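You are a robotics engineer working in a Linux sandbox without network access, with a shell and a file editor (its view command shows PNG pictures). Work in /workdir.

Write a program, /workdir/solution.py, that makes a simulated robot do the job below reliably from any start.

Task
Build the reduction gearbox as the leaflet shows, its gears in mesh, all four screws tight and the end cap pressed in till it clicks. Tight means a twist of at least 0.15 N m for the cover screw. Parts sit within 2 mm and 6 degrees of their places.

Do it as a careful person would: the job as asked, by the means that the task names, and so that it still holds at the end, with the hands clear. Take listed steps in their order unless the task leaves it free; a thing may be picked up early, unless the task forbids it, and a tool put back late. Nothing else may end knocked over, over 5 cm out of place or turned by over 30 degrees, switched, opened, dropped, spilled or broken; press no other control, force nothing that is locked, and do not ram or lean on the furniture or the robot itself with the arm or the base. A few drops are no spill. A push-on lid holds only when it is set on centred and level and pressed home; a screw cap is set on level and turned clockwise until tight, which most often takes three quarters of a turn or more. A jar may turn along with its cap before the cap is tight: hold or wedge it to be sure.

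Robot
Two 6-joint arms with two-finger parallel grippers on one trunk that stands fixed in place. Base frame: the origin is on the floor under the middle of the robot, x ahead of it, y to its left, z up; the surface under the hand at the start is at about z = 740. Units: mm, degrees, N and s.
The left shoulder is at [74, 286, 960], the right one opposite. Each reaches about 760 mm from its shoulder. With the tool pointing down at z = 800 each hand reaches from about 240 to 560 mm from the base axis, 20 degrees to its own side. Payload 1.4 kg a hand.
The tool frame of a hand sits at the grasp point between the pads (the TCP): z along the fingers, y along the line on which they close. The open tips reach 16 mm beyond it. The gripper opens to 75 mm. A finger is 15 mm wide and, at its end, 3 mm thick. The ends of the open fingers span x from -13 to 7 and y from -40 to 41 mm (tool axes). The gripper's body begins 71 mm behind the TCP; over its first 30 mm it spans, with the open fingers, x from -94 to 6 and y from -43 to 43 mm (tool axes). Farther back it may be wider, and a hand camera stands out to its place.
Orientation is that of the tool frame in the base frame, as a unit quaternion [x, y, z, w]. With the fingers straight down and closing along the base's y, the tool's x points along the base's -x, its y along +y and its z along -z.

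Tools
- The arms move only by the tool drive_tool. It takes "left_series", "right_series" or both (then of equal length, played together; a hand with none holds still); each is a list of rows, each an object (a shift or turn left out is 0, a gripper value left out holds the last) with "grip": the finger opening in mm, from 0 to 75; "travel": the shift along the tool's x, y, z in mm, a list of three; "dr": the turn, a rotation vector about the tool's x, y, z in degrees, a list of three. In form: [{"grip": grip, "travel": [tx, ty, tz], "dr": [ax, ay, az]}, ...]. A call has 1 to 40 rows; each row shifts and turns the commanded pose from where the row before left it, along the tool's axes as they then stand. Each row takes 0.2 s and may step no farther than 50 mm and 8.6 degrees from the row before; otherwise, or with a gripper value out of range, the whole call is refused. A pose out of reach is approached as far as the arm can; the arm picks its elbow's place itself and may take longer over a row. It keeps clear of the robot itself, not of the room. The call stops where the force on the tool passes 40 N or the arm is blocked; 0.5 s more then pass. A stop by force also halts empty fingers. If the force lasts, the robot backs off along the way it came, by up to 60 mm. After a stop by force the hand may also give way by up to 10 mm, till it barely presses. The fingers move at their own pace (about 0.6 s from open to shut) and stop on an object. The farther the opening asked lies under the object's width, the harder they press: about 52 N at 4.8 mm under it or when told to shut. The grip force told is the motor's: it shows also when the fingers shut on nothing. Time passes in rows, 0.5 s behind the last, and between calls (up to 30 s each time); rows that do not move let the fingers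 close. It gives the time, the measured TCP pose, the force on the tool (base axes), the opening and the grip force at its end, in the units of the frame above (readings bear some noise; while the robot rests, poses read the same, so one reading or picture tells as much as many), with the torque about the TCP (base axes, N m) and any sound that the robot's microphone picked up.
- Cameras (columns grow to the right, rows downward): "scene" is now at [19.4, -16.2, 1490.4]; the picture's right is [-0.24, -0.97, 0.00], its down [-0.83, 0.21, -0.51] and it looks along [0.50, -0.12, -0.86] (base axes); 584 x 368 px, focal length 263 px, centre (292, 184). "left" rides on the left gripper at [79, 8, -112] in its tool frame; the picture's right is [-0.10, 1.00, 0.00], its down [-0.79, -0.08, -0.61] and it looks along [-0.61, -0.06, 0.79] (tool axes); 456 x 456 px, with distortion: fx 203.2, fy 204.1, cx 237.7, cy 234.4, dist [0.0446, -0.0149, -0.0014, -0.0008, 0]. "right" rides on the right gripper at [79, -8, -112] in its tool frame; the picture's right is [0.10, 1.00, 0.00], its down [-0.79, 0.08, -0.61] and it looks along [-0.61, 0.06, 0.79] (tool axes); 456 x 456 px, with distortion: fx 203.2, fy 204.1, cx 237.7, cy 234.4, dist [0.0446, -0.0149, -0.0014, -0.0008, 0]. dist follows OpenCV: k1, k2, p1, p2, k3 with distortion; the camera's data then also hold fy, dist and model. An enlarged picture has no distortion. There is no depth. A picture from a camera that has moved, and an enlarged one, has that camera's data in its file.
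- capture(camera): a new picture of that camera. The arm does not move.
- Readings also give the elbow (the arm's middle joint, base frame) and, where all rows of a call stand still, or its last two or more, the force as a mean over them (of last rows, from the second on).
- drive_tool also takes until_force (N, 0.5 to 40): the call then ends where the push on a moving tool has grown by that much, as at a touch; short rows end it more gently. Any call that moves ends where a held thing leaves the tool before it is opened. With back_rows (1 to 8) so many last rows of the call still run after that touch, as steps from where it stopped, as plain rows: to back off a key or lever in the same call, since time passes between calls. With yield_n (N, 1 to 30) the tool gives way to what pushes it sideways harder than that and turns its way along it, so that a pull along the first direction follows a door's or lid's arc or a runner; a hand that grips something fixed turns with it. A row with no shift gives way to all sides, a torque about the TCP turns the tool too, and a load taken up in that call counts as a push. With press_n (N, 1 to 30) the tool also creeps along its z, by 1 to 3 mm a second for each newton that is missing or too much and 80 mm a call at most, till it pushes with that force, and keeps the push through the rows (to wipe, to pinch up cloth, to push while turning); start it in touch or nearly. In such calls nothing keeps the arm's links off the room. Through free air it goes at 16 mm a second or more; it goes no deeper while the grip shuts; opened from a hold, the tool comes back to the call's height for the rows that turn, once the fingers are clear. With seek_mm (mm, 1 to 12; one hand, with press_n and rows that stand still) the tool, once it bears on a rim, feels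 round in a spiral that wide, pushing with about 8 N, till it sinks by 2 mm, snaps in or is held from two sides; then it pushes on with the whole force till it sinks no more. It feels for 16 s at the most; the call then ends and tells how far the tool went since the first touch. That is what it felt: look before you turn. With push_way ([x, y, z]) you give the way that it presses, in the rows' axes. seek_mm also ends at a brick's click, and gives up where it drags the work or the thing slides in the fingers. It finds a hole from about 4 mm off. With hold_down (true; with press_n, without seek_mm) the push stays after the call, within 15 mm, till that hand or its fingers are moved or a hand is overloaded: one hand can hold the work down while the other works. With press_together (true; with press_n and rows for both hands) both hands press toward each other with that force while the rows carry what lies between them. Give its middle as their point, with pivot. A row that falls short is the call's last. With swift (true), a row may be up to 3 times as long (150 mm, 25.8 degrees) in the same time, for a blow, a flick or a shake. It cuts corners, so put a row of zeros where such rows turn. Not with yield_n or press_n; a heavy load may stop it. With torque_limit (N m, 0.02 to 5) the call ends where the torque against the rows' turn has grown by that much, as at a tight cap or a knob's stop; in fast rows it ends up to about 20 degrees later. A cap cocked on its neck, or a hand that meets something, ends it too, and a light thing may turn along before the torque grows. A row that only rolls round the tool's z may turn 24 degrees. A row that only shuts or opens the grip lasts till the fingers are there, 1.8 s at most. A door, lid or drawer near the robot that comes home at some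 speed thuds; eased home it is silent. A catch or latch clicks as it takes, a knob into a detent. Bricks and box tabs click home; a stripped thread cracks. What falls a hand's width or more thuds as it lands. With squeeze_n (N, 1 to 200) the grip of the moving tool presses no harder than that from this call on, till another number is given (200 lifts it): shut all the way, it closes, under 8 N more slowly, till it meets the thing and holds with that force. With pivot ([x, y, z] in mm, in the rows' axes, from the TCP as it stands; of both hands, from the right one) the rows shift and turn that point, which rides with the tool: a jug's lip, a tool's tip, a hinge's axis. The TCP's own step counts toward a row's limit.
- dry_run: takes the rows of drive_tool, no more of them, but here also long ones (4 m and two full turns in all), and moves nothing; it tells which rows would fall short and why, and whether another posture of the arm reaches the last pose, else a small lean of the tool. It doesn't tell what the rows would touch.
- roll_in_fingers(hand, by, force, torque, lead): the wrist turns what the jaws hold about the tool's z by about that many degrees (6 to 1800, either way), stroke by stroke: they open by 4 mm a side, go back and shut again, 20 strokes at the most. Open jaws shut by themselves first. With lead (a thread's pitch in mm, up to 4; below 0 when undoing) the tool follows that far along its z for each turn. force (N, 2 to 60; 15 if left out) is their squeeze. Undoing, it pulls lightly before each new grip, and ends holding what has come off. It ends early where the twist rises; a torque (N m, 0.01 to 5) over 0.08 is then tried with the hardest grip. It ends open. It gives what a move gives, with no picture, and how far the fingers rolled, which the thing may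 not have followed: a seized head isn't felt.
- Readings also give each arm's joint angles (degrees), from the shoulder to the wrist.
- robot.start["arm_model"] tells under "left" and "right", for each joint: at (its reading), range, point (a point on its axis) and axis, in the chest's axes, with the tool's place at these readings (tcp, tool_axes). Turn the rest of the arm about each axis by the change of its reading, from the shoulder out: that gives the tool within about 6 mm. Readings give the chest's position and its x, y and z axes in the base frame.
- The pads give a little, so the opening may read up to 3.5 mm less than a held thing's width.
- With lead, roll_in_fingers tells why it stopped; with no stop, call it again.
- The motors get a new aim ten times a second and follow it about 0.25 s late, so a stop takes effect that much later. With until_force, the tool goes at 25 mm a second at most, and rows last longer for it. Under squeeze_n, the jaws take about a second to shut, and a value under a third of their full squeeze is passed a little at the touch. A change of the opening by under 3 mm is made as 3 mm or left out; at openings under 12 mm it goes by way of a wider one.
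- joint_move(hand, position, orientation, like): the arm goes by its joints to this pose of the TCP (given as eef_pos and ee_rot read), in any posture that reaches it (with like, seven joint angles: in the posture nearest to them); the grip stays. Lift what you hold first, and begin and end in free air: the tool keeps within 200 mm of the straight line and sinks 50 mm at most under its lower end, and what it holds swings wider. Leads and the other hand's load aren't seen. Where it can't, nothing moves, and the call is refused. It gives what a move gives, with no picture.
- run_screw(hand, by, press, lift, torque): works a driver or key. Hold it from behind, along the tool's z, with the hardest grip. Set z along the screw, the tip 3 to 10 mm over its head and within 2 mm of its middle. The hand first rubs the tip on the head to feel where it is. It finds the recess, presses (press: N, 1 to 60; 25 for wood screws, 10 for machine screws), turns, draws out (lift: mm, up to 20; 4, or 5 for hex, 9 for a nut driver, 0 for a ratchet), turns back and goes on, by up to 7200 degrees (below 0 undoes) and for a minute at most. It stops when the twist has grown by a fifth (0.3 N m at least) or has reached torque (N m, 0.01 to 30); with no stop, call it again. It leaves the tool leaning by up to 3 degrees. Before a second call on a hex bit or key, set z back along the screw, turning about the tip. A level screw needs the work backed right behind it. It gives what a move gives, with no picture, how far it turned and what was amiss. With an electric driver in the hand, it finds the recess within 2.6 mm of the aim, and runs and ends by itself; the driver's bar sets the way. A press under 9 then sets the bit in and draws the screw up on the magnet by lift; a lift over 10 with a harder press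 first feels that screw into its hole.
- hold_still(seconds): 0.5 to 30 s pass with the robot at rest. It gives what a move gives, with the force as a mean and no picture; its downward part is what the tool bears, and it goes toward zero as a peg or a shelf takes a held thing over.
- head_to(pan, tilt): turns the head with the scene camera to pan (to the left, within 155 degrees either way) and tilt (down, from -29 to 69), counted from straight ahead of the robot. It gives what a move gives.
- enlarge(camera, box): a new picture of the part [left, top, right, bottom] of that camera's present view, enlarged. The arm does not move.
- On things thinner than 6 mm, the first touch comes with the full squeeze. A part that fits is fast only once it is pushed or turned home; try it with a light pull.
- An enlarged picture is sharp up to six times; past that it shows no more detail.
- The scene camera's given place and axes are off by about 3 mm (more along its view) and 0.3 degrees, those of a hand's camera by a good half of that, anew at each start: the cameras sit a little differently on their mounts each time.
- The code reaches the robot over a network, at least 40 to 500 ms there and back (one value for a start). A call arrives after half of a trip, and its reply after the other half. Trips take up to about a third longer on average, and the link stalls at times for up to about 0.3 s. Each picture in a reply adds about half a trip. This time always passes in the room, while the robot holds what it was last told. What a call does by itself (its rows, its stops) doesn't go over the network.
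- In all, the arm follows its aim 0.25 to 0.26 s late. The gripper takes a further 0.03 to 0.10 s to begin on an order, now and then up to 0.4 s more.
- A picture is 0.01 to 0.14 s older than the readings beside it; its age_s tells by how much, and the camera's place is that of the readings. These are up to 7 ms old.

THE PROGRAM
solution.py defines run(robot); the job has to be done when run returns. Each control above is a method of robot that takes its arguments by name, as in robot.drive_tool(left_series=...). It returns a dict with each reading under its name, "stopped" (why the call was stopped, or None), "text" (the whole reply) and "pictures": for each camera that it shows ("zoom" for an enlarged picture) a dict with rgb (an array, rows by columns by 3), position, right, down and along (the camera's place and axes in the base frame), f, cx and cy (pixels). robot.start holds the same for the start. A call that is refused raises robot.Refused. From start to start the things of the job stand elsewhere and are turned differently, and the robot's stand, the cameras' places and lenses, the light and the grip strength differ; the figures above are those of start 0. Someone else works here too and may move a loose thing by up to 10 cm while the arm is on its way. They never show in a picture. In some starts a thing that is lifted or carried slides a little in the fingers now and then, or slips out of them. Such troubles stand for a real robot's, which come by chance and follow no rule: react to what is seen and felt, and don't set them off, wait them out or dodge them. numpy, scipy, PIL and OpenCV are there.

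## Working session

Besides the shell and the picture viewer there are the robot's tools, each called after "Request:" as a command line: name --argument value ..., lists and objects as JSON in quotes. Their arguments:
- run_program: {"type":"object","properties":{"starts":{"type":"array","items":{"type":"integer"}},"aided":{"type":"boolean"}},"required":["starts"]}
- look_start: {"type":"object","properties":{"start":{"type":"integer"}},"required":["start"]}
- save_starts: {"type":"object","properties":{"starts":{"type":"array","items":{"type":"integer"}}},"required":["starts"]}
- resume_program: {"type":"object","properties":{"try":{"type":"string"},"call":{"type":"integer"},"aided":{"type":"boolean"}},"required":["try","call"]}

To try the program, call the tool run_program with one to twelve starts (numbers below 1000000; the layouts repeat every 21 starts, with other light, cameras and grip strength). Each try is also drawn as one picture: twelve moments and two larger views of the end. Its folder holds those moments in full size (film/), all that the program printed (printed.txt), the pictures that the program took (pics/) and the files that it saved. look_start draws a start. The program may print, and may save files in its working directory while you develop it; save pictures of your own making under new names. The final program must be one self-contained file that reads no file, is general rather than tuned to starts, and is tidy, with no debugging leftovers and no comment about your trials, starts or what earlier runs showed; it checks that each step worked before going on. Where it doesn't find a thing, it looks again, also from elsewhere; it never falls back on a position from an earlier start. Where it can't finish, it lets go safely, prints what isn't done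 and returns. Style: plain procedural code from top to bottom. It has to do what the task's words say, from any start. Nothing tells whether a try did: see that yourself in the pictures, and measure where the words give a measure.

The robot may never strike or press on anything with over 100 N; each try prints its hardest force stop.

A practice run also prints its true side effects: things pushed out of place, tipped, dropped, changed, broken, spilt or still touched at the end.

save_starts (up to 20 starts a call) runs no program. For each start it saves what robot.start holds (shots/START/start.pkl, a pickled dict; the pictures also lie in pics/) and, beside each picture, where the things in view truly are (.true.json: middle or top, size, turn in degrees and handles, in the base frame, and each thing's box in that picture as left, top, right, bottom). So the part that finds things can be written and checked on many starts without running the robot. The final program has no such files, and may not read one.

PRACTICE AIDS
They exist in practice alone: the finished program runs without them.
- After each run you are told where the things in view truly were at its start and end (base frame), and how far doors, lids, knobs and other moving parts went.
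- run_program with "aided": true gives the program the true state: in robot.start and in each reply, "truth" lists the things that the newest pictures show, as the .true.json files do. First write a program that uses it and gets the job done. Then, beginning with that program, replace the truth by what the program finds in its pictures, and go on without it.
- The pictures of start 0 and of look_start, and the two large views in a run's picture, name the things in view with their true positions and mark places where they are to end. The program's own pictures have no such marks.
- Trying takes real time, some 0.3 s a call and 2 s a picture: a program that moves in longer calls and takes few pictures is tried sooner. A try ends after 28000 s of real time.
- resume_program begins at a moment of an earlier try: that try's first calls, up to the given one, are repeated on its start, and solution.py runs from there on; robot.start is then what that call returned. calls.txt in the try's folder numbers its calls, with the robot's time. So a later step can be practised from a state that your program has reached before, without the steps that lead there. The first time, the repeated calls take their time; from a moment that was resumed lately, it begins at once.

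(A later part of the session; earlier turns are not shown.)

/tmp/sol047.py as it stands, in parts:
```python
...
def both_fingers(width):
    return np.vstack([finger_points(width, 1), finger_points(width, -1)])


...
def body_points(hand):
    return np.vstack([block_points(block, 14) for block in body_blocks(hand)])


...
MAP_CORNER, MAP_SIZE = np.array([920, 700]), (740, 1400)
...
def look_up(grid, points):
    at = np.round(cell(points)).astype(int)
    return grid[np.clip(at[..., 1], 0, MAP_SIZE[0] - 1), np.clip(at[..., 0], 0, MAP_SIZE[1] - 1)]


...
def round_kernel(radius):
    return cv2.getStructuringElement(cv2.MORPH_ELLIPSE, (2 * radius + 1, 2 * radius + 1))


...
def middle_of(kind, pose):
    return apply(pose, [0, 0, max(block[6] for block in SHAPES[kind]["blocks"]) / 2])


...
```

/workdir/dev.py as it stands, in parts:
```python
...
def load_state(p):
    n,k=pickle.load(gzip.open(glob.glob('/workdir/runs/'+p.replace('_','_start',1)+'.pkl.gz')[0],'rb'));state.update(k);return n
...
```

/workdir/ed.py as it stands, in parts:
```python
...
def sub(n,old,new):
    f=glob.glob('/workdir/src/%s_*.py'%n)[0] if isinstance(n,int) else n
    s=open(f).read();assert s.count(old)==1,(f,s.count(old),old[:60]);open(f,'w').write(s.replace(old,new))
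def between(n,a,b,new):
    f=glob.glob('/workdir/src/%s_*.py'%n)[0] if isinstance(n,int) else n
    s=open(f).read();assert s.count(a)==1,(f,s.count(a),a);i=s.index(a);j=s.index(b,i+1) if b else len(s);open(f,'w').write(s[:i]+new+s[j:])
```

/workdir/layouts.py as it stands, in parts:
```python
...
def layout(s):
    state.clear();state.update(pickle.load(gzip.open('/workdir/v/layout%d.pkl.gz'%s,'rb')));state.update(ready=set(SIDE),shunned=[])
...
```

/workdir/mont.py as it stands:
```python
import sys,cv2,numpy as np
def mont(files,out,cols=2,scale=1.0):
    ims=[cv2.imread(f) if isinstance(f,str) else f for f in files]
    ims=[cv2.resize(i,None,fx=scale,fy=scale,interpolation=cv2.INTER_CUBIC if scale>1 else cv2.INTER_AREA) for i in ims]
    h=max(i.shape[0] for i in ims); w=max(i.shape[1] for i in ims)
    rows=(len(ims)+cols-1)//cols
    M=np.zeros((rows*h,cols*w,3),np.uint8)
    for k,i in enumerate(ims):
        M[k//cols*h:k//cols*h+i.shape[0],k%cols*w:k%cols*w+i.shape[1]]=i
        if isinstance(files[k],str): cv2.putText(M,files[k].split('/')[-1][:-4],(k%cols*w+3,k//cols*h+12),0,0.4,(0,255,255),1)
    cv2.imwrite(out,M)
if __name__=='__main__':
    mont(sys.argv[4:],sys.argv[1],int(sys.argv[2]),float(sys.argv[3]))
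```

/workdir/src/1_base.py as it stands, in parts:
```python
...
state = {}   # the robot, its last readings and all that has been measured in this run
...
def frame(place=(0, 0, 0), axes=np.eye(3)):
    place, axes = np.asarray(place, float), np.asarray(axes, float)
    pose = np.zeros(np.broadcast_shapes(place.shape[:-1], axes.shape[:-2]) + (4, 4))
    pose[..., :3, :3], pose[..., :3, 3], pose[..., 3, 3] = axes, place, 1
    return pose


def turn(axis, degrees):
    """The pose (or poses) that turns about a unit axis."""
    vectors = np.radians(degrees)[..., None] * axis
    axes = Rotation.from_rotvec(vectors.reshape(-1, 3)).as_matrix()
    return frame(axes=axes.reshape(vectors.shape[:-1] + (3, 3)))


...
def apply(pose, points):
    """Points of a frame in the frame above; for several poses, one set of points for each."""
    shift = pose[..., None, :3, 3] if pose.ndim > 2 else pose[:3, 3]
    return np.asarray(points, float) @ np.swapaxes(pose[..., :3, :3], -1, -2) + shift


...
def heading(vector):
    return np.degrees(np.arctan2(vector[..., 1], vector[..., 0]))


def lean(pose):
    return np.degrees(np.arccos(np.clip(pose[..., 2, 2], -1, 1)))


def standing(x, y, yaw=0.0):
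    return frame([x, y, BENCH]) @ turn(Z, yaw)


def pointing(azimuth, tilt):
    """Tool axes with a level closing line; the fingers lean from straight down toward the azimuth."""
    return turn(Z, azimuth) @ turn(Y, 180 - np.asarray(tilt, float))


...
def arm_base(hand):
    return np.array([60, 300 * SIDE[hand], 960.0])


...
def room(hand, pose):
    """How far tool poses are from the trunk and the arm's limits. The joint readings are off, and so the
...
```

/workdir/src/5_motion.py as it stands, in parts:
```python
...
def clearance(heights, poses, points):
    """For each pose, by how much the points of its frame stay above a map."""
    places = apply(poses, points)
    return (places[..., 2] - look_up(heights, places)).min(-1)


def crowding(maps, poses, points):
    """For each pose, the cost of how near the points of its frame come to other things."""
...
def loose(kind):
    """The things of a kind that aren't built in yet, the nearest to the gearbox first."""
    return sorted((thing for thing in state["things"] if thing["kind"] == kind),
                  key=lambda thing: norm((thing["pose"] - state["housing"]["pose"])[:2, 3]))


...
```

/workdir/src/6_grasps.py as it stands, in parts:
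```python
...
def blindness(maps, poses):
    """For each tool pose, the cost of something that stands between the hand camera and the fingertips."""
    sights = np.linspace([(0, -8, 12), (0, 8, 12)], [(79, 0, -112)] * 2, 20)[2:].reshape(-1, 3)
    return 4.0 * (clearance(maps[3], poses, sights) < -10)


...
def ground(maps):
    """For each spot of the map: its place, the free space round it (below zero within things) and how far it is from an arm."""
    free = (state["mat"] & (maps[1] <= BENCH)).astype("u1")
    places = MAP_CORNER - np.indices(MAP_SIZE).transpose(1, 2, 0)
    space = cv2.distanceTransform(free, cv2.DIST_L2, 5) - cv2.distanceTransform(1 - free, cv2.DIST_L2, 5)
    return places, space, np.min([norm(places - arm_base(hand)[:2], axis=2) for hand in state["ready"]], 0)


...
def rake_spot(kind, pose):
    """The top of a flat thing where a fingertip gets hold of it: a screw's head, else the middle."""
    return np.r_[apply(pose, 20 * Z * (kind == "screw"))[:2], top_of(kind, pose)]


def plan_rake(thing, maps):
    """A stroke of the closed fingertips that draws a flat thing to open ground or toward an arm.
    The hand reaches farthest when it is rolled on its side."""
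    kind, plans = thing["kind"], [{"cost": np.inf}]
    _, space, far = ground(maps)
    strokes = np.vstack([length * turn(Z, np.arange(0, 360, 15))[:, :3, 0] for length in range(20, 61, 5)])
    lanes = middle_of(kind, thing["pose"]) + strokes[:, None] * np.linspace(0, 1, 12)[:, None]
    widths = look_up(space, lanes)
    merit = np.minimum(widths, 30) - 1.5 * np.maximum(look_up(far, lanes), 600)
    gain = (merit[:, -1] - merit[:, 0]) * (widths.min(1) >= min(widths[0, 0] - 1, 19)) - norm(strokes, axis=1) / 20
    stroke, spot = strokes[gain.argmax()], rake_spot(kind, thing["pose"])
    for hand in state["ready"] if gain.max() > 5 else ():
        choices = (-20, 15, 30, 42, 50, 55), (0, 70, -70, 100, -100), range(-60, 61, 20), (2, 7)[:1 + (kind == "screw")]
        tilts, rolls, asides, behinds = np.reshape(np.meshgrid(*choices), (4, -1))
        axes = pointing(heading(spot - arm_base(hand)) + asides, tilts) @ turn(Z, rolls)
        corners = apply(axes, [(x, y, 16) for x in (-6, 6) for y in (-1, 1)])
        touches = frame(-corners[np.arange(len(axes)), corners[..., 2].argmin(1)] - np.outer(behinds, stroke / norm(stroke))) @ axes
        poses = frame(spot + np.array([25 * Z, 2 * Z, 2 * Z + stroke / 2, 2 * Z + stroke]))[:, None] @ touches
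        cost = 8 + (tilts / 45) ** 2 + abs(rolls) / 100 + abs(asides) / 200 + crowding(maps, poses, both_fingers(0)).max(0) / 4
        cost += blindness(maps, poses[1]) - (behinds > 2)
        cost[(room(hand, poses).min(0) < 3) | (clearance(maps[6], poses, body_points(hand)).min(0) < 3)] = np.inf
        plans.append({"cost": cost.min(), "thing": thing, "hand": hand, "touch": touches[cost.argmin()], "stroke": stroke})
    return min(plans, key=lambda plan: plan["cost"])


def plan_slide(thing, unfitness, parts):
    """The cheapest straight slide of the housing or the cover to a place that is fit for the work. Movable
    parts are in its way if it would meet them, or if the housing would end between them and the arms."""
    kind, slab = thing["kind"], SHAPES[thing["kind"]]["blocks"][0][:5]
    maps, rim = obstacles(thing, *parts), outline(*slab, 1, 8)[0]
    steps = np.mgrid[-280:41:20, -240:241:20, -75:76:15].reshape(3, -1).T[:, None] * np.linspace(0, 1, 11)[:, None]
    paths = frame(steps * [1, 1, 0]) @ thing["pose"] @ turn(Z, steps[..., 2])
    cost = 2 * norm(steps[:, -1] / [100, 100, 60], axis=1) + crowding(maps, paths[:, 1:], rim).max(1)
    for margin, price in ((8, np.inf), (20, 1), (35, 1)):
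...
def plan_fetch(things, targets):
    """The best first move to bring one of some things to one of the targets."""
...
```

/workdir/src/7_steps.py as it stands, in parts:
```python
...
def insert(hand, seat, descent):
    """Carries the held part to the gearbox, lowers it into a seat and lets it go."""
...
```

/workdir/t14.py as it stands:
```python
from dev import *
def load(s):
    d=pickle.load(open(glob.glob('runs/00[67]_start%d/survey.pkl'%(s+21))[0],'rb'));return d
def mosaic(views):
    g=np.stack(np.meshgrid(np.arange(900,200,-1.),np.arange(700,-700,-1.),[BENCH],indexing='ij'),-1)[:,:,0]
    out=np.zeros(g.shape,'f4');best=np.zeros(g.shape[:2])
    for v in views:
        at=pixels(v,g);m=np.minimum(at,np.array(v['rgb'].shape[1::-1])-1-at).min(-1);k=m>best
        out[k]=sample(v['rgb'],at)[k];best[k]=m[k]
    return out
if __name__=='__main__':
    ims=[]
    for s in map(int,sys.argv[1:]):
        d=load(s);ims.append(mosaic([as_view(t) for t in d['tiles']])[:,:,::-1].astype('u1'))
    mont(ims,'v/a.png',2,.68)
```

```bash
cd /workdir && cat src/7_steps.py src/9_run.py
```

```text
# ---------------------------------------------------------------- building parts in

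PITCH, THREAD = 1.25, 8.1   # of the screws, and how far they go into the housing
TIGHT = 0.25                # the twist that ends their turning, in N m
LAG = 2.7                   # a part that stays so far over its aim has been stopped
CLEAR = BENCH + 92          # fingertips are clear of the gearbox at this height
SLAB = (6, 6, 1.5, 0.3, 0.3, 2)

# How far over its seat a part is held last, lined up first and last, and sunk.
DESCENTS = {"floor bearing": (5, (62, 10), (4.5,)), "shaft": (0, (62, 16), (7, 3, -1)), "cover": (0, (50, 12), (4, -1)),
            "end bearing": (11, (48, 37), (27, 17, 9)), "middle bearing": (11, (40, 16), (9,)),
            "screw": (THREAD, (34, 19), (12, 8)), "cap": (3, (35, 9), (4, 1.5))}
# What to try in turn where a part is stopped: shifts along and across the fingers, and a turn for gear teeth.
NUDGES = [(0, 0, 0), (0, 0, 9), (1.3, 0, -9), (-1.3, 0, 17), (0, 1.3, 4), (0, -1.3, -4), (2.4, 0, 13), (-2.4, 0, -13)]
# How far aside, above and leaning a part may seem to be when it is home, and when it has entered its seat.
HOME = {"bearing": (3, 1.6, 4), "cover": (5, 4, 2.5), "screw": (3, 3.5, 6), "cap": (3, 2, 4),
        **dict.fromkeys(SHAFTS, (4, 3.5, 5))}
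ENTERED = {**HOME, "bearing": (14, 12, 32), "screw": (3, 12.5, 15), "cap": (3, 11, 15)}


def sight(hand, seat):
    """The pose of a seat as the hand finds it now. The held cover hides the housing from the hand
    camera, so for the cover the head camera tells how the two lie to each other."""
    kind, pose = holding(hand)
    if kind != "cover":
        return look_at_gearbox(hand, 8) @ seat
    seen = look("scene", SHAPES["cover"], [pose], 12, SLAB)
    require(seen is not None, "the cover isn't seen over the housing")
    return pose @ inv(seen) @ state["housing"]["pose"] @ seat


def align(hand, seat, height, tolerance):
    """Brings the held thing to a height over its seat in the gearbox. Gives the seat's pose as seen."""
    for count in range(5):
        seen = sight(hand, seat)
        miss = (raised(seen, height) - holding(hand)[1])[:3, 3]
        if count == 4 or norm(miss[:2]) < tolerance and abs(miss[2]) < 3:
            return seen
        move(hand, [raised(seen, height) @ state["held"][hand][1]], step=12)


def sink(hand, seen, heights, back):
    """Lowers the held thing toward its seat through some heights. Where it is stopped, the hand wiggles
    it on a spiral, and a gear that stands on teeth also to and fro. Tells whether it got down; if not, it is lifted back."""
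    def stopped(lag):
        miss = (holding(hand)[1] - aim)[:3, 3]
        return miss[2] > lag or norm(miss[:2]) > 4.5

    thing, grasp = state["held"][hand]
    for height in heights:
        aim = raised(seen, height)
        move(hand, [aim @ grasp], step=3)
        if stopped(LAG):
            angles = np.radians(np.arange(1, 25) * 45)
            spiral = np.minimum(angles / 3, 3.5)[:, None] * np.c_[np.cos(angles), np.sin(angles), 0 * angles]
            turns = turn(Z, 10 * np.sin(angles / 3) * (thing["kind"] in SHAFTS and height > 5))
            move(hand, [*(frame(spiral) @ aim @ turns @ grasp), aim @ grasp], start=aim @ grasp)
            if stopped(LAG + (0.3 if thing["kind"] in SHAFTS else 1.5)):
                move(hand, [raised(seen, back) @ grasp], step=6, start=aim @ grasp)
                return False
    for _ in range(2):
        if thing["kind"] == "bearing" and norm((holding(hand)[1] - aim)[:2, 3]) > 1.5:
            move(hand, [aim @ grasp], step=3)
    return True


def insert(hand, seat, descent):
    """Carries the held part to the gearbox, lowers it into a seat and lets it go."""
    _, (first, last), heights = descent
    kind = holding(hand)[0]
    travel(hand, raised(state["housing"]["pose"] @ seat @ state["held"][hand][1], first))
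    look_in_hand(hand)
    if kind != "cover":
        look_at_gearbox(hand, 20)
    align(hand, seat, first, 2.5)
    for along, across, angle in NUDGES:
        side = tool(hand)[:3, 1] * [1, 1, 0]
        shift = frame((along * np.cross(side, Z) + across * side) @ state["housing"]["pose"][:3, :3])
        seen = align(hand, shift @ seat @ turn(Z, angle * (kind in SHAFTS)), last, 0.7)
        if sink(hand, seen, heights, last + 2):
            return let_go(hand, RELEASE if kind == "bearing" else 4, max(CLEAR - apply(tool(hand), 16 * Z)[2], 25))
        look_in_hand(hand)
    raise Trouble(f"the {kind} doesn't go in")


def offset(thing, seat):
    """How a part lies to a seat: aside, above and leaning."""
    pose = inv(state["housing"]["pose"] @ seat) @ thing["pose"]
    return np.array([norm(pose[:2, 3]), pose[2, 3], lean(pose)])


def lies_in(thing, seat, tolerances):
    return np.all(offset(thing, seat) < tolerances[thing["kind"]]) and offset(thing, seat)[1] > -6


def is_cocked(thing, seat):
    aside, _, leaning = offset(thing, seat)
    return thing["kind"] == "bearing" and bool(aside > 3 or leaning > 5)


def inspect(hand, thing):
    """Measures how a part lies in the gearbox, level or cocked. Gives its pose as the hand finds it."""
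    kind, expected = thing["kind"], inv(state["housing"]["pose"]) @ thing["pose"]
    if kind == "cover":
        gearbox, spread = state["housing"]["pose"], (6, 6, 5, 4, 4, 2)
    else:
        gearbox, spread = look_at_gearbox(hand, 10, (kind, thing["pose"])), (2, 2, 4, 5, 5, 0.01)
    level = [gearbox @ raised(expected, rise) for rise in (0, -4, -9)]
    cocked = [pose @ turn(Z, way) @ turn(Y, angle) for pose in level for way in range(0, 360, 45) for angle in (9, 20)]
    for guesses, least in ((level, 0.6), (level + cocked * (kind != "cover"), 0.45)):
        seen = look(hand, SHAPES[kind], guesses, 7, spread, least=least, heights=obstacles(thing)[0])
        if seen is not None:
            thing["pose"] = state["housing"]["pose"] @ inv(gearbox) @ seen
            return seen
    forget(thing)
    raise Trouble(f"the {kind} isn't seen in its seat")


def search_gearbox(kind, seats):
    """Looks down at the gearbox for a missing part, which may lie in a seat or have dropped on it."""
    centre = apply(state["housing"]["pose"], FLANGE * Z)
    views = {hand: viewpoints(hand, centre, ranges=(120, 90)) for hand in state["ready"]}
    hand = max(views, key=lambda hand: len(views[hand]))
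    require(len(views[hand]), "the gearbox is out of reach")
    travel(hand, views[hand][0], grip=75)
    for seat in seats:
        thing = {"kind": kind, "pose": state["housing"]["pose"] @ raised(seat, 0 if kind in SHAFTS + ("cover",) else 9)}
        state["things"].append(thing)
        with suppress(Trouble):
            return inspect(hand, thing)
        forget(thing)
    if kind in ("bearing", "screw", "cap"):
        gearbox, covered = look_at_gearbox(hand, 20), not wanted()["cover"]
        twins = [(other, gearbox @ seat) for other, seat in state["built"] if other == kind and seat[2, 3] == seats[0][2, 3]]
        poses = [gearbox @ resting(kind, (0, 0), leaning, azimuth, level) for level in ((57, 67) if covered else (13.5, FLANGE))
                 for leaning, azimuth in ([(78, azimuth) for azimuth in range(0, 360, 20)] if kind == "screw" else [(0, 0)])]
        seen = look(hand, SHAPES[kind], poses, 90, (6, 6, 5, 10, 10, 0.01), twins, least=0.6)
        thing = seen is not None and {"kind": kind, "pose": state["housing"]["pose"] @ inv(gearbox) @ seen}
        state["things"] += [thing] if thing and on_gearbox(thing) else []


def press(thing, seat, forces):
    """Presses a bearing or the cap home with the fingertips, harder each time till it clicks.
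    A cocked bearing is touched on its high side and drawn to the middle of its pocket."""
    kind, pose, cocked = thing["kind"], state["housing"]["pose"] @ seat, is_cocked(thing, seat)
    axis, aside = (inv(pose) @ thing["pose"])[:3, 2:].T * [1, 1, 0]
    high, aside = aside / 14 - axis, frame(cocked * pose[:3, :3] @ aside)
    ways, spot = PRESSING_HOLDS["cocked" if cocked else kind], frame(9.5 * high / norm(high) if cocked else 0 * high)
    (costs,), (grasps,) = grasp_costs(kind, [raised(pose @ spot, 9)], 0, obstacles(thing), ways)
    costs += np.repeat([0.5 * (hand in state["parked"]) for hand in SIDE], len(ways))
    require(np.isfinite(costs.min()), f"the {kind} can't be reached for pressing")
    hand, grasp = list(SIDE)[costs.argmin() // len(ways)], seat @ spot @ grasps[costs.argmin()]
    clear = max(CLEAR - apply(state["housing"]["pose"] @ grasp, 16 * Z)[2], 25)
    travel(hand, raised(aside @ state["housing"]["pose"] @ grasp, clear), grip=ways[0]["width"])
    proud = max(offset(thing, seat)[1] + 4 * cocked, 4)
    for height in (clear, proud + 8, proud + 3):
        aim = look_at_gearbox(hand, 20 if height == clear else 8, (kind, thing["pose"])) @ grasp
        command = raised(aside @ aim, height)
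        move(hand, [command], step=12)
    for force, place in zip(forces, (aside @ aim, aim, aim)):
        command, start = straining(hand, place, np.r_[-force * Z, 0, 0, 0]), command
        heard = state["heard"]
        if drive(hand, [command], step=4, rest=2, start=start)["stopped"]:
            command = None
        if command is None or state["heard"] != heard:
            break
    move(hand, [raised(aim, clear)], step=12, start=command)
    set_grip(hand, 45)
    thing["pose"] = raised(pose, 2)
    inspect(hand, thing)


def plan_strokes(foot, maps):
    """The hand, its grasp and the run of angles that turn a screw best."""
    plans = []
    for hand in SIDE:
        angles = heading(foot - arm_base(hand)) + np.arange(120, -121, -10)
        for tilt in (15, 22, 28, 35):
            grasp = frame(-2 * X) @ hold(13, 18, tilt)["pose"]
            poses = frame(foot) @ turn(Z, angles) @ grasp
            fine = np.isfinite(effort(hand, poses, 13, 5, maps)) & (room(hand, poses) > 14)
            stroke = max((run[good] for run, good in zip(*(np.split(each, np.flatnonzero(~fine)) for each in (angles, fine)))), key=len)
            plans.append((len(stroke) - tilt / 5 - (hand in state["parked"]), hand, grasp, stroke))
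    return max(plans, key=lambda plan: plan[0])[1:]


def tighten(thing, seat):
    """Turns a screw by its head, stroke by stroke, till two strokes running end at the tightening twist."""
    hand, grasp, angles = plan_strokes(apply(state["housing"]["pose"], seat[:3, 3]), obstacles(thing))
    require(len(angles) > 6, "the screw can't be reached for turning")

    def at(angle, sunk=0.0):
        return frame(np.r_[foot[:2], max(foot[2] - sunk, bottom)]) @ turn(Z, angle) @ grasp

    def arc(first, last):
        return np.linspace(first, last, int(abs(last - first) / 22) + 2)[1:]

    foot, bottom = thing["pose"][:3, 3], -np.inf
    travel(hand, raised(at(angles[len(angles) // 2]), 28), grip=23)
    foot = inspect(hand, thing)[:3, 3]
    require(lies_in(thing, seat, ENTERED), "the screw has missed its hole")
    bottom, heights = foot[2] - offset(thing, seat)[1], obstacles(thing)[0]
    move(hand, [raised(at(angle), 14) for angle in arc(angles[len(angles) // 2], angles[0])], swift=True)
    move(hand, [raised(at(angles[0]), 9)])
    turned = stops = strokes = 0
    while stops < 2 and turned < (THREAD / PITCH + 2.5) * 360 and strokes < 60:
        seen = look(hand, SHAPES["screw"], [frame(foot)], 5, (2, 2, 0.3, 0.3, 0.3, 0.01), heights=heights)
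        require(seen is not None, "the screw isn't seen in its hole")
        foot, strokes = seen[:3, 3], strokes + 1
        for _ in range(2):
            if norm((at(angles[0]) - tool(hand))[:3, 3]) > 1.1:
                move(hand, [at(angles[0])], step=8)
        poses = [at(angle, (angles[0] - angle) / 360 * PITCH) for angle in arc(angles[0], angles[-1])]
        stopped = drive(hand, poses, grip=0, start=at(angles[0]), swift=not stops, torque_limit=TIGHT)["stopped"]
        swept = (angles[0] - heading((tool(hand) @ inv(grasp))[:3, 0]) + 20) % 360 - 20
        if opening(hand) > 6:
            turned, stops = turned + swept, stops + 1 if "torque" in str(stopped) else 0
            foot = foot - Z * swept / 360 * PITCH
        move(hand, [at(angle) for angle in arc(angles[0] - swept, angles[0])], grip=23, swift=True,
             start=None if stopped else poses[-1])
    move(hand, [raised(at(angle), 28) for angle in np.r_[angles[0], arc(angles[0], angles[len(angles) // 2])]], swift=True)
    thing["pose"] = state["housing"]["pose"] @ seat
    inspect(hand, thing)
    require(stops == 2, "the screw doesn't get tight")


# ---------------------------------------------------------------- the steps

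def awkwardness(poses, maps):
    """How ill places of the housing suit the work of the two arms."""
    points = apply(poses, [(x, 0, 0) for x in POCKETS] + [(x, y, 0) for x, y in SCREW_HOLES])
    far = np.array([norm((points - arm_base(hand))[..., :2], axis=-1) for hand in SIDE])
    pockets, screws = np.maximum(far[..., :3] - 505, 0) / 60, np.maximum(far[..., 3:].min(0) - 490, 0) / 30
    return (pockets ** 2).sum((0, 2)) + (screws ** 2).sum(1)


def lifting_cost(poses, maps):
    """What it costs to take the cover from places on the bench to the housing."""
    seats = state["housing"]["pose"] @ frame(FLANGE * Z) @ turn(Z, np.array([0, 180]))
    putting = grasp_costs("cover", seats, RELEASE, maps)[0].min(0)
    return (2 * grasp_costs("cover", poses, 6, maps)[0] + putting - putting.min()).min(1)


def prepare():
    """Calibrates the arms, and slides the housing to where both can work on it."""
    calibrate()
    for _ in range(3):
        if not relocate(state["housing"], awkwardness):
            break
        calibrate()


def install(kind, seats, descent):
    """Builds a part in at one of some seats, from wherever it lies now, and checks that it is home."""
    seats = [seat for seat in seats if not any(other in SHAFTS and kind in SHAFTS and np.allclose(seat[:2, 3], taken[:2, 3])
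                                               for other, taken in state["built"])]
    if state["attempt"] and len(loose(kind)) < wanted()[kind]:
        search_gearbox(kind, seats)
    if not loose(kind) or state["attempt"] > 2 and len(loose(kind)) < wanted()[kind]:
        scan(kind)
    require(loose(kind), f"no {kind} is found")
    thing = loose(kind)[0]
    seat = min(seats, key=lambda seat: offset(thing, seat)[0])
    if not lies_in(thing, seat, ENTERED):
        if kind == "cover":
            while relocate(thing, lifting_cost):
                survey(head_tiles())
                require(loose(kind), "the cover isn't found")
                thing = loose(kind)[0]
            find_housing()
        rise = descent[0]
        plan = fetch([thing] if on_gearbox(thing) else loose(kind), [state["housing"]["pose"] @ raised(seat, rise) for seat in seats])
        thing, seat = plan["thing"], raised(inv(state["housing"]["pose"]) @ plan["target"], -rise)
        insert(plan["hand"], seat, descent)
        if kind != "screw":
            inspect(plan["hand"], thing)
            require(lies_in(thing, seat, ENTERED), f"the {kind} has missed its seat")
    if kind == "screw":
        tighten(thing, seat)
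    elif kind == "cap":
        press(thing, seat, (10, 18, 26))
    elif kind == "bearing" and (seat[2, 3] > FLANGE or not lies_in(thing, seat, HOME)):
        press(thing, seat, (2, 7, 12) if is_cocked(thing, seat) else (2, 7))
    require(lies_in(thing, seat, HOME), f"the {kind} isn't home")
    forget(thing)
    state["built"].append((kind, seat))


def find_housing():
    """Measures the open gearbox with the head camera."""
    for hand in SIDE:
        park(hand)
    seen = look("scene", gearbox_shape(), [state["housing"]["pose"]], 15, SLAB)
    require(seen is not None, "the gearbox isn't seen where it was")
    state["housing"]["pose"] = standing(*apply(seen, Z * FLANGE)[:2], heading(seen[:3, 0]))


def free_hands():
    """Puts down what a hand still holds."""
    for hand in SIDE:
        if state["held"][hand] and opening(hand) > 5:
            with suppress(Trouble):
                put_away(hand)
        if state["held"][hand]:
            state["held"][hand] = None
            set_grip(hand, opening(hand) + 10)


def persist(step, *arguments):
    """Does a step; after a trouble it frees the hands, looks at the bench again and starts over.
    Gives the last trouble if the step still fails."""
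    state["shunned"] = []
    for state["attempt"] in range(9):
        try:
            state["ruled out"] *= state["attempt"] % 4 < 3
            if state["attempt"] and step is not prepare:
                survey(head_tiles())
            return step(*arguments)
        except (Trouble, ValueError, cv2.error) as trouble:
            last = trouble
            state["shunned"] += [tool(hand) for hand in SIDE if hand not in state["parked"]]
            free_hands()
    return last


def run(robot):
    def seats(height, *places):
        return [frame([x, y, height]) for x, y in places]

    ends = (POCKETS[0], 0), (POCKETS[2], 0)
    steps = [("housing", prepare)]
    steps += [("floor bearing", install, "bearing", seats(POCKET_FLOOR, (x, 0)), DESCENTS["floor bearing"]) for x in POCKETS]
    steps += [("output shaft", install, "output", seats(POCKET_FLOOR, *ends), DESCENTS["shaft"]),
              ("cluster gear", install, "cluster", seats(POCKET_FLOOR, (0, 0)), DESCENTS["shaft"]),
              ("input pinion", install, "pinion", seats(POCKET_FLOOR, *ends), DESCENTS["shaft"]),
              ("cover", install, "cover", seats(FLANGE, (0, 0)), DESCENTS["cover"])]
    steps += [("cover bearing", install, "bearing", seats(FLANGE + 6, (x, 0)), DESCENTS["end bearing" if x else "middle bearing"])
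              for x in POCKETS]
    steps += [("screw", install, "screw", seats(FLANGE - THREAD, hole), DESCENTS["screw"]) for hole in SCREW_HOLES]
    steps += [("end cap", install, "cap", seats(FLANGE + 14, (0, 0)), DESCENTS["cap"])]

    wake(robot)
    while steps:
        trouble = persist(*steps[0][1:])
        if trouble:
            print(f"Stopped because {trouble}. Not done: {', '.join(step[0] for step in steps)}.")
            break
        del steps[0]
    for hand in SIDE:
        with suppress(Trouble):
            park(hand)
```

```bash
cd /workdir && cat t69.py; echo ------; cat t42.py; echo ------; cat layouts.py; echo -----; cat t72.py; echo ----; cat dev.py; echo ----; cat ed.py
```

```text
from dev import *
from layouts import picture
load_state('047_152/step10')
b=loose('bearing')[0];b['pose']=standing(751,271)
maps=obstacles(b)
print(state['ready'],state['offsets'])
cv2.imwrite('v/a.png',picture([('bearing',b['pose'],(0,0,255))],1))
_, space, far = ground(maps)
strokes = np.vstack([length * turn(Z, np.arange(0, 360, 15))[:, :3, 0] for length in range(20, 61, 5)])
lanes = middle_of('bearing', b["pose"]) + strokes[:, None] * np.linspace(0, 1, 12)[:, None]
widths = look_up(space, lanes)
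merit = np.minimum(widths, 30) - 1.5 * np.maximum(look_up(far, lanes), 600)
gain = (merit[:, -1] - merit[:, 0]) * (widths.min(1) >= min(widths[0, 0] - 1, 19)) - norm(strokes, axis=1) / 20
for k in np.argsort(-gain)[:10]: print(strokes[k],gain[k],widths[k])
------
"feasibility of every part in the layouts"
from layouts import *
for s in map(int,sys.argv[1:]):
    layout(s);H=state['housing'];o='%d'%s
    for _ in range(2):
        present=awkwardness(H['pose'][None],None)[0];plan=plan_slide(H,awkwardness,[t for t in state['things'] if not SHAPES[t['kind']]['hollows']]) if present>4 else {'cost':np.inf}
        if plan['cost']+1>=present: break
        H['pose']=plan['path'][-1];o+=' slide->%s %s'%(H['pose'][:2,3].round(),[t['kind'] for t in plan['in way']])
        for t in plan['in way']: 
            m=obstacles(t);H0=H['pose'];H['pose']=plan['path'][0];c=plan_carry(t,stage_poses(t,obstacles(t))[:6],obstacles(t))['cost'];H['pose']=H0;o+='(%.1f)'%c;forget(t)
    o+=' awk %.1f |'%awkwardness(H['pose'][None],None)[0]
    seat={'bearing':(0,0,11),'output':(45,0,7),'cluster':(0,0,7),'pinion':(-45,0,7),'cover':(0,0,49),'screw':(80,35,49),'cap':(0,0,66)}
    for kind in ('bearing','output','cluster','pinion','cover','screw','cap'):
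        left=loose(kind)
        while left:
            P=[plan_carry(t,[H['pose']@frame(seat[kind])],obstacles(t)) for t in left];k=int(np.argmin([p['cost'] for p in P]));c=P[k]['cost']
            if np.isinf(c):
                for t in left:
                    o+=' INF %s%s'%(kind,middle_of(kind,t['pose'])[:2].round())
                    if kind=='screw': o+='snatch %.1f'%plan_snatch(t,obstacles(t))['cost']
                    if kind in('screw','bearing','cap'):
                        r=plan_rake(t,obstacles(t));o+=' rake %.1f %s'%(r['cost'],(r['stroke'][:2].round(),round(180-lean(r['touch']))) if 'stroke' in r else '')
                    if kind=='cover': o+='slide %.1f'%plan_slide(t,lifting_cost,[])['cost']
                for t in left: forget(t)
                break
            for p in P:
                if np.isfinite(p['cost']):
                    if p['cost']>5.5: o+=' %s%s %.1f'%(kind,middle_of(kind,p['thing']['pose'])[:2].round(),p['cost'])
                    if kind!='bearing' or len(loose(kind))>3 or 1: forget(p['thing'])
            left=loose(kind)
    print(o,flush=True)
------
"Offline states of the 20 surveyed layouts: python layouts.py [n...] rebuilds and checks them."
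from dev import *
from t14 import load
NAME={'gearbox housing':'housing','gearbox cover':'cover','sealed bearing':'bearing','end cap':'cap','cluster gear shaft':'cluster','input pinion shaft':'pinion'}
def kind_of(n): return NAME.get(n) or ('output' if 'output' in n else 'screw' if 'screw' in n else None)
def layout(s):
    state.clear();state.update(pickle.load(gzip.open('/workdir/v/layout%d.pkl.gz'%s,'rb')));state.update(ready=set(SIDE),shunned=[])
def picture(marks=(),k=.6):
    h=obstacles()[1];im=cv2.applyColorMap(np.clip((h-BENCH)*2.5+40*(h>BENCH),0,255).astype('u1'),cv2.COLORMAP_JET);im[(h<=BENCH)]=(60,60,60);im[state['mat']&(h<=BENCH)]=(200,200,200)
    for kind,pose,c in marks:
        cv2.polylines(im,[cv2.convexHull(cell(apply(pose,SHAPES[kind]['points'])).astype('i4'))],True,c,2)
    for hnd in SIDE: cv2.circle(im,tuple(cell(arm_base(hnd)).astype(int).tolist()),478,(0,0,0),1)
    return cv2.resize(im[100:660,100:1300],None,fx=k,fy=k,interpolation=cv2.INTER_AREA)
if __name__=='__main__':
  for s in (map(int,sys.argv[1:]) if len(sys.argv)>1 else range(20)):
    d=load(s);t=time.time();state.clear()
    state['ruled out']=[];state.update(things=[],built=[],parked=set(),ready=set(SIDE),shunned=[],housing={"kind":"housing","pose":standing(500,0,90)},held=dict.fromkeys(SIDE),offsets=dict.fromkeys(SIDE,np.zeros(6)))
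    state['head error']=np.eye(4)
    tiles=[as_view(p) for p in d['tiles']];hv=as_view(d['housing'])
    H=find_slab(stitch(tiles),SHAPES['housing']);H6,q6=fit(hv,SHAPES['housing'],H,(20,20,20,3,3,3))
    tr=[t for t in d['truth'] if 'housing' in t['name']][0];state['head error']=standing(*tr['centre'][:2],heading(H6[:3,0]))@inv(H6)
    survey(tiles);things=state['things']
    o='%d %.1fs'%(s,time.time()-t);used=set();E=[]
    for tr in d['truth']:
        k=kind_of(tr['name'])
        if not k: continue
        c=[(norm((middle_of(k,th['pose'])-tr['centre'])[:2]),i) for i,th in enumerate(things) if th['kind']==k]
        e,i=min(c) if c else (99,-1)
        if e>9: o+=' MISS %s %s'%(k,tr['centre'])
        else:
            used.add(i);E.append(e)
            if abs(lean(things[i]['pose'])-tr['tilt'])>6: o+=' LEAN %s %.0f/%d'%(k,lean(things[i]['pose']),tr['tilt'])
    for i,th in enumerate(things):
        if i not in used: o+=' EXTRA %s %s'%(th['kind'],middle_of(th['kind'],th['pose']).round())
    print(o,'err %.1f'%max(E))
    pickle.dump(dict(state),gzip.open('v/layout%d.pkl.gz'%s,'wb',compresslevel=1))
-----
from layouts import *
for s in range(20):
    layout(s);c=apply(state['housing']['pose'],Z*FLANGE);state['read']={h+'_opening':75 for h in SIDE}
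    o=[]
    for h in SIDE:
        p=viewpoints(h,c);r=room(h,p) if len(p) else np.zeros(0)
        o.append((len(p),int((r>25).sum())))
    print(s,c[:2].round(),o)
----
"Development helpers: loads the program's parts without its run()."
import glob,pickle,sys,time
for _f in sorted(glob.glob('/workdir/src/[0-8]*.py')): exec(compile(open(_f).read(),_f,'exec'))
from mont import mont
np.set_printoptions(suppress=True,precision=2,linewidth=170)
def draw(view,items,k=1,gamma=.7):
    im=(255*(np.clip(view['rgb'][:,:,::-1],0,255)/255)**gamma).astype('u1')
    im=cv2.resize(im,None,fx=k,fy=k,interpolation=cv2.INTER_CUBIC)
    for kind,pose in items:
        _,at,n,pol=visible_edges(view,SHAPES[kind] if isinstance(kind,str) else kind,pose,True)
        for u,s in zip((at+.5)*k-.5,in_sight(view,at)):
            if abs(u).max()<5000: cv2.circle(im,tuple((u*16).astype(int)),9,(0,255,255) if s else (255,0,255),-1,cv2.LINE_AA,4)
    return im

import gzip
def log(*a): print(*a)
def load_state(p):
    n,k=pickle.load(gzip.open(glob.glob('/workdir/runs/'+p.replace('_','_start',1)+'.pkl.gz')[0],'rb'));state.update(k);return n
import json,os
def zoom_files(run):
    ns=[int(l.split()[0]) for l in open(run+'/calls.txt') if 'enlarge' in l];fs=sorted(glob.glob(run+'/pics/*_zoom.png'),key=lambda f:int(os.path.basename(f).split('_')[0]))
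    return dict(zip(ns[::-1],fs[::-1]))
def saved_view(run,n):
    f=zoom_files('/workdir/runs/'+run.replace('_','_start'))[n];j=json.load(open(f[:-4]+'.json'));j['rgb']=cv2.imread(f)[:,:,::-1];return as_view(j)
----
"sub(file, old, new): exact single replacement in src/"
import glob
def sub(n,old,new):
    f=glob.glob('/workdir/src/%s_*.py'%n)[0] if isinstance(n,int) else n
    s=open(f).read();assert s.count(old)==1,(f,s.count(old),old[:60]);open(f,'w').write(s.replace(old,new))
def between(n,a,b,new):
    f=glob.glob('/workdir/src/%s_*.py'%n)[0] if isinstance(n,int) else n
    s=open(f).read();assert s.count(a)==1,(f,s.count(a),a);i=s.index(a);j=s.index(b,i+1) if b else len(s);open(f,'w').write(s[:i]+new+s[j:])
```

```bash
cd /workdir && python t69.py; grep -n "MAP_SIZE\b.*=\|MAP_CORNER.*=" src/*.py; sed -n 1,60p src/4_survey.py
```

```text
{'right', 'left'} {'left': array([ 0.54, -0.14,  0.6 , -1.74,  0.52,  0.52]), 'right': array([ 0.18, -0.02,  0.24, -0.15,  2.16,  0.59])}
[-6.47 24.15  0.  ] 2.635034042668849 [26. 25. 25. 24. 24. 23. 22. 22. 21. 21. 20. 20.]
[-5.18 19.32  0.  ] 2.3030823022079403 [26. 26. 25. 25. 24. 24. 23. 23. 22. 22. 21. 21.]
[ -5.18 -19.32   0.  ] -0.1034688763934355 [26. 26. 25. 25. 24. 24. 23. 23. 22. 22. 21. 21.]
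[ 0. 20.  0.] -0.17550639460796447 [26. 26. 26. 26. 26. 26. 26. 26. 26. 26. 26. 26.]
[ 0. 25.  0.] -0.35496004969763817 [26. 26. 26. 26. 26. 26. 26. 26. 26. 26. 26. 26.]
[ -6.47 -24.15   0.  ] -0.40855231480691123 [26. 25. 25. 24. 24. 23. 22. 22. 21. 21. 20. 20.]
[ 0. 30.  0.] -0.5886794420757724 [26. 26. 26. 26. 26. 26. 26. 26. 26. 26. 26. 26.]
[ 0. 35.  0.] -0.8766671287487497 [26. 26. 26. 26. 26. 26. 26. 26. 26. 26. 26. 26.]
[-19.32   5.18   0.  ] -0.9999999999999998 [26. 24. 22. 21. 19. 17. 15. 14. 12. 10.  8.  7.]
[-19.32  -5.18   0.  ] -0.9999999999999998 [26. 24. 22. 21. 19. 17. 15. 14. 12. 10.  8.  7.]
src/4_survey.py:6:MAP_CORNER, MAP_SIZE = np.array([920, 700]), (740, 1400)


# ---------------------------------------------------------------- the map of the bench
# The map is a view from the head straight down, with one pixel to a millimetre of the bench.

MAP_CORNER, MAP_SIZE = np.array([920, 700]), (740, 1400)
TILES = [(385, 370), (385, 0), (385, -390), (670, 390), (670, 0), (670, -410)]
RACK_TOP, RACK_SCREW_FOOT = BENCH + 13, BENCH + 4
RESTING_LEANS = {"bearing": (), "cap": (180,), "screw": (78, 180), "pinion": (90, 63, 105),
                 "output": (21, 90, 113), "cluster": (37, 46, 90, 143)}


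def cell(points):
    """Column and row in the map under points."""
    return (MAP_CORNER - np.asarray(points)[..., :2])[..., ::-1]


def look_up(grid, points):
    at = np.round(cell(points)).astype(int)
    return grid[np.clip(at[..., 1], 0, MAP_SIZE[0] - 1), np.clip(at[..., 0], 0, MAP_SIZE[1] - 1)]


def paint(grid, points, value, lower=False):
    """Raises (or lowers) the map to a value within the hull of the points."""
    hull = cv2.convexHull(np.clip(np.round(cell(points)), 0, np.array(MAP_SIZE[::-1]) - 1).astype("i4"))
    left, top, width, height = cv2.boundingRect(hull)
    inside = cv2.fillConvexPoly(np.zeros((height, width), "u1"), hull - np.int32([left, top]), 1) > 0
    part = grid[top:top + height, left:left + width]
    part[inside] = (np.minimum if lower else np.maximum)(part[inside], value)


def round_kernel(radius):
    return cv2.getStructuringElement(cv2.MORPH_ELLIPSE, (2 * radius + 1, 2 * radius + 1))


def blobs(mask, least, join=0):
    """The pixels of each connected patch of at least so many, largest first."""
    _, labels, stats, _ = cv2.connectedComponentsWithStats(cv2.dilate(mask.astype("u1"), round_kernel(join)))
    patches = [np.argwhere((labels == k) & mask)[:, ::-1] for k in np.flatnonzero(stats[:, 4] >= least) if k]
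    return sorted((patch for patch in patches if len(patch) >= least), key=len, reverse=True)


def stitch(tiles):
    eye = tiles[0]["pose"][:3, 3]
    view = {"f": eye[2] - BENCH, "centre": cell(eye), "pose": frame(eye, np.column_stack([-Y, -X, -Z])),
            "rgb": np.zeros(MAP_SIZE + (3,), "f4")}
    ground = on_level(view, np.indices(MAP_SIZE).transpose(1, 2, 0)[..., ::-1], BENCH)
    border = np.zeros(MAP_SIZE)
    for tile in tiles:
        at = pixels(tile, ground)
        inner = np.minimum(at, np.array(tile["rgb"].shape[1::-1]) - 1 - at).min(-1) * sample(tile["free"], at)
        view["rgb"][inner > border] = sample(tile["rgb"], at)[inner > border]
        border = np.maximum(border, inner)
    view["free"] = (border > 0).astype("f4")
    return view


def colours(view):
    """Masks of the colours that matter, judged against the mat's own colour."""
    logs, middle = np.log(view["rgb"] + 6), np.s_[220:560:4, 300:1100:4]
```

View /workdir/v/a.png

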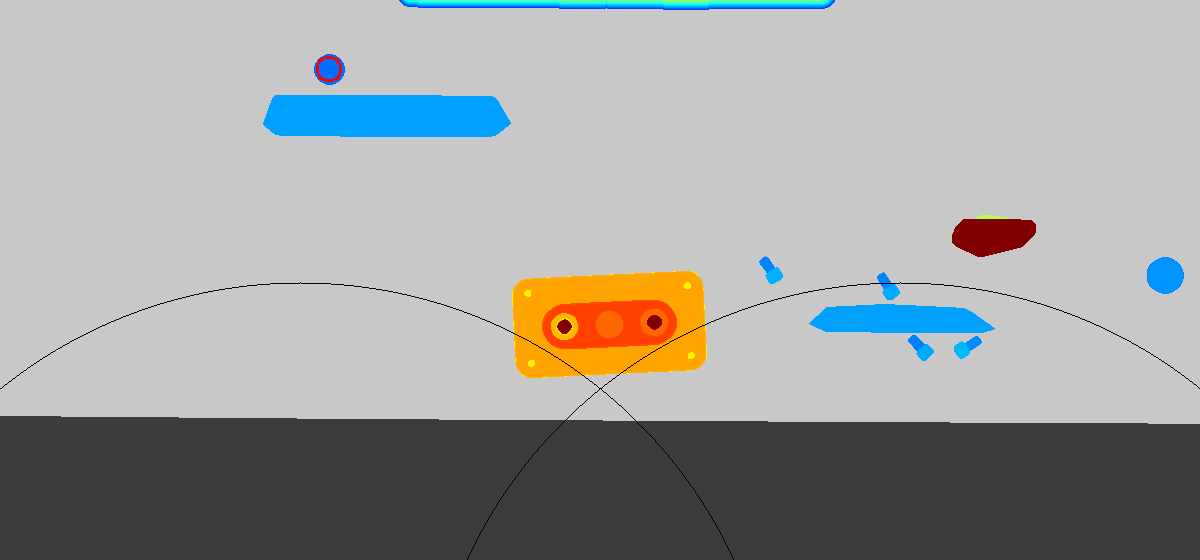

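```bash
cd /workdir && cat > /tmp/e2.py <<'EOF'
import sys;sys.path.insert(0,'/workdir')
from ed import *
between(6,'def plan_rake(thing, maps):','def plan_slide(','''def detours(space, far):
    """For each spot of the map, how far a flat thing has to go from there, round obstacles, to be in easy reach."""
    toll = np.where(space > 19, 1, 6).astype("f4")[::4, ::4]
    way = np.where(far > 600, 1e4, 0).astype("f4")[::4, ::4]
    for _ in range(100):
        way = np.min([way, cv2.erode(way, round_kernel(1)) + 4 * toll, cv2.erode(way, None) + 5.7 * toll], 0)
    return cv2.resize(way, MAP_SIZE[::-1])


def plan_rake(thing, maps):
    """A stroke of the closed fingertips that draws a flat thing to open ground or toward an arm.
    The hand reaches farthest when it is rolled on its side."""
    kind, spot, plans = thing["kind"], rake_spot(thing["kind"], thing["pose"]), [{"cost": np.inf}]
    _, space, far = ground(maps)
    strokes = np.vstack([length * turn(Z, np.arange(0, 360, 15))[:, :3, 0] for length in range(20, 61, 5)])
    lanes = middle_of(kind, thing["pose"]) + strokes[:, None] * np.linspace(0, 1, 12)[:, None]
    widths = look_up(space, lanes)
    merit = np.minimum(widths, 30) - 1.5 * look_up(detours(space, far), lanes)
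    gain = (merit[:, -1] - merit[:, 0]) * (widths.min(1) >= min(widths[0, 0] - 1, 19)) - norm(strokes, axis=1) / 20
    choices = (-20, 15, 30, 42, 50, 55), (0, 70, -70, 100, -100), range(-60, 61, 20), (2, 7)[:1 + (kind == "screw")]
    tilts, rolls, asides, behinds = np.reshape(np.meshgrid(*choices), (4, -1))
    for stroke in strokes[np.argsort(-gain)[:(gain > 5).sum()]][:24]:
        for hand in state["ready"]:
            axes = pointing(heading(spot - arm_base(hand)) + asides, tilts) @ turn(Z, rolls)
            corners = apply(axes, [(x, y, 16) for x in (-6, 6) for y in (-1, 1)])
            tips = corners[np.arange(len(axes)), corners[..., 2].argmin(1)]
            touches = frame(-tips - np.outer(behinds, stroke / norm(stroke))) @ axes
            poses = frame(spot + np.array([25 * Z, 2 * Z, 2 * Z + stroke / 2, 2 * Z + stroke]))[:, None] @ touches
            cost = 8 + (tilts / 45) ** 2 + abs(rolls) / 100 + abs(asides) / 200 - (behinds > 2)
            cost += crowding(maps, poses, both_fingers(0)).max(0) / 4 + blindness(maps, poses[1])
            cost[(room(hand, poses).min(0) < 3) | (clearance(maps[6], poses, body_points(hand)).min(0) < 3)] = np.inf
            plans.append({"cost": cost.min(), "thing": thing, "hand": hand, "touch": touches[cost.argmin()], "stroke": stroke})
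        if any(np.isfinite(plan["cost"]) for plan in plans):
            break
    return min(plans, key=lambda plan: plan["cost"])


''')
sub(7,'"screw": (3, 3.5, 6), "cap": (3, 2, 4),','"screw": (4.5, 3.5, 6), "cap": (3, 2, 4),')
EOF
python /tmp/e2.py && cat > t69.py <<'EOF'
from dev import *
from layouts import picture
load_state('047_152/step10')
print(state['head error'])
b=loose('bearing')[0];b['pose']=standing(751,271)
seat=state['housing']['pose']@frame([45,0,66])
for i in range(8):
    t=time.time();p=plan_fetch([b],[seat]);print(i,b['pose'][:2,3],p['cost'],p.get('stroke'),p.get('final'),p.get('hand'),'touch' in p and (180-lean(p['touch']),room(p['hand'],frame(rake_spot('bearing',b['pose']))@p['touch'])),'%.1fs'%(time.time()-t))
    if 'stroke' not in p: break
    b['pose']=frame(p['stroke'])@b['pose']
EOF
python t69.py
```

```text
[[ 1.    0.    0.    0.66]
 [-0.    1.   -0.    0.27]
 [-0.    0.    1.    8.08]
 [ 0.    0.    0.    1.  ]]
0 [751. 271.] 9.234567901234568 [ 0. 60.  0.] None left (np.float64(50.0), np.float64(8.462249487823783)) 0.4s
1 [751. 331.] 9.234567901234568 [-42.43  42.43   0.  ] None left (np.float64(50.0), np.float64(7.110842306376981)) 0.4s
2 [708.57 373.43] 2.837719369964814 None True left False 0.2s
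```

```bash
cd /workdir && python - <<'EOF'
from ed import *
sub(7,'"screw": (3, 12.5, 15)','"screw": (4.5, 12.5, 15)')
s=open('t42.py').read()
s=s.replace("layout(s);H=state['housing']","layout(s);state['head error']=frame([float(os.environ.get('HE',0)),0,8]);H=state['housing']")
open('t42.py','w').write(s)
EOF
(HE=-15 python t42.py 0 1 2 3 4 5 6 7 8 9 > /tmp/f1.txt 2>&1 &  HE=-15 python t42.py 10 11 12 13 14 15 16 17 18 19 > /tmp/f2.txt 2>&1; wait); cat /tmp/f1.txt /tmp/f2.txt; for r in runs/047_start*; do python - <<EOF
from dev import *
load_state('$r'.split('/')[1].replace('start','')+'/step1');print('$r',apply(state['head error'],[700,0,750])-[700,0,750])
EOF
done
```

```text
0 awk 3.7 | bearing[558.  21.] 6.7 INF screw[ 376. -424.]snatch inf rake 7.1 (array([-20.,   0.]), 15) INF screw[ 591. -544.]snatch 6.6 rake inf 
1 slide->[407. 102.] [] awk 0.7 | INF bearing[717. 407.] rake 9.6 (array([-58., -16.]), 42)
2 awk 4.3 | INF cover[ 717. -311.]slide 6.0
3 awk 4.5 |
4 slide->[ 403. -151.] ['screw', 'screw'](1.3)(2.2) awk 3.4 | INF cover[ 569. -391.]slide 2.4 INF screw[ 442. -379.]snatch 8.9 rake 7.5 (array([19.,  5.]), 20)
5 slide->[482.  -5.] ['bearing', 'cluster', 'cap'](inf)(0.4)(0.8) awk 2.8 | INF bearing[782. 262.] rake inf  INF output[761.  91.] INF cover[ 686. -357.]slide 7.2 screw[ 533. -281.] 6.1 screw[ 473. -364.] 5.6
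6 slide->[ 408. -118.] ['cap'](0.0) awk 1.6 |
7 slide->[466. -52.] [] awk 1.7 | INF bearing[331. -83.] rake inf  screw[ 460. -419.] 6.3
8 slide->[422.   8.] [] awk 0.0 | INF bearing[497. 220.] rake 8.7 (array([-14.,  14.]), 15) INF cover[ 576. -261.]slide 3.7
9 slide->[465.  -8.] ['bearing', 'pinion', 'screw'](0.4)(0.2)(1.6) awk 0.5 | INF cover[ 663. -435.]slide 7.4
10 slide->[452. -13.] [] awk 0.6 | pinion[720. 322.] 5.8 INF cover[ 598. -273.]slide 4.4 INF screw[ 444. -286.]snatch 5.7 rake inf 
11 slide->[435. -92.] ['cluster'](0.0) awk 2.0 | INF cover[ 569. -444.]slide 3.8
12 slide->[ 371. -128.] ['cap'](0.0) awk 1.2 | INF bearing[665.  38.] rake 9.3 (array([-58.,  16.]), 50) INF cover[ 591. -307.]slide 3.8 INF screw[ 327. -358.]snatch inf rake 7.1 (array([-25.,   0.]), 15) INF screw[ 369. -418.]snatch inf rake 7.8 (array([30.,  0.]), 15) INF screw[ 650. -456.]snatch 6.5 rake 7.9 (array([-20.,   0.]), 42)
13 slide->[458. -24.] ['bearing', 'cap'](0.1)(0.0) awk 0.5 | INF bearing[666.  24.] rake 9.6 (array([-52.,  30.]), 42) INF cover[ 643. -310.]slide 6.2 screw[ 465. -202.] 7.1
14 awk 0.4 | INF cover[655. -60.]slide 8.4 INF screw[ 530. -210.]snatch 5.5 rake inf 
15 slide->[431. -73.] [] awk 1.3 | bearing[701. 112.] 5.8 pinion[742. 232.] 6.8 INF cover[ 698. -444.]slide 8.1 INF screw[ 464. -381.]snatch inf rake 7.8 (array([35.,  0.]), 15) INF screw[ 736. -247.]snatch inf rake 8.9 (array([-60.,   0.]), 50)
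16 slide->[452.  23.] ['bearing'](0.1) awk 0.6 | INF cover[ 729. -289.]slide 6.5 INF screw[ 583. -127.]snatch 5.3 rake inf 
17 slide->[ 444. -104.] ['bearing', 'output'](0.1)(0.5) awk 3.1 | bearing[708. 148.] 6.5 INF cover[ 648. -220.]slide 5.8 INF screw[ 578. -421.]snatch 5.7 rake inf 
18 awk 0.0 | INF cover[ 608. -375.]slide 4.8
19 slide->[477. -39.] ['cluster'](0.0) awk 2.4 | output[737. 236.] 6.0 INF cover[ 632. -364.]slide 5.8
runs/047_start147 [14.7  -8.66 -0.96]
runs/047_start149 [ 3.93 -1.43  4.98]
runs/047_start150 [-0.74  5.03  0.93]
runs/047_start152 [ 1.03 -3.01  7.73]
runs/047_start153 [-14.35   6.72  -2.9 ]
runs/047_start155 [-16.68  14.36   2.06]
runs/047_start157 [ -4.   -10.6    6.07]
runs/047_start159 [ 1.91  5.07 -2.23]
runs/047_start162 [ 4.93 12.86  4.19]
runs/047_start163 [ 1.24 17.71  2.55]
runs/047_start164 [-0.51 10.56  4.8 ]
runs/047_start166 [ -9.53 -17.43   3.12]
```

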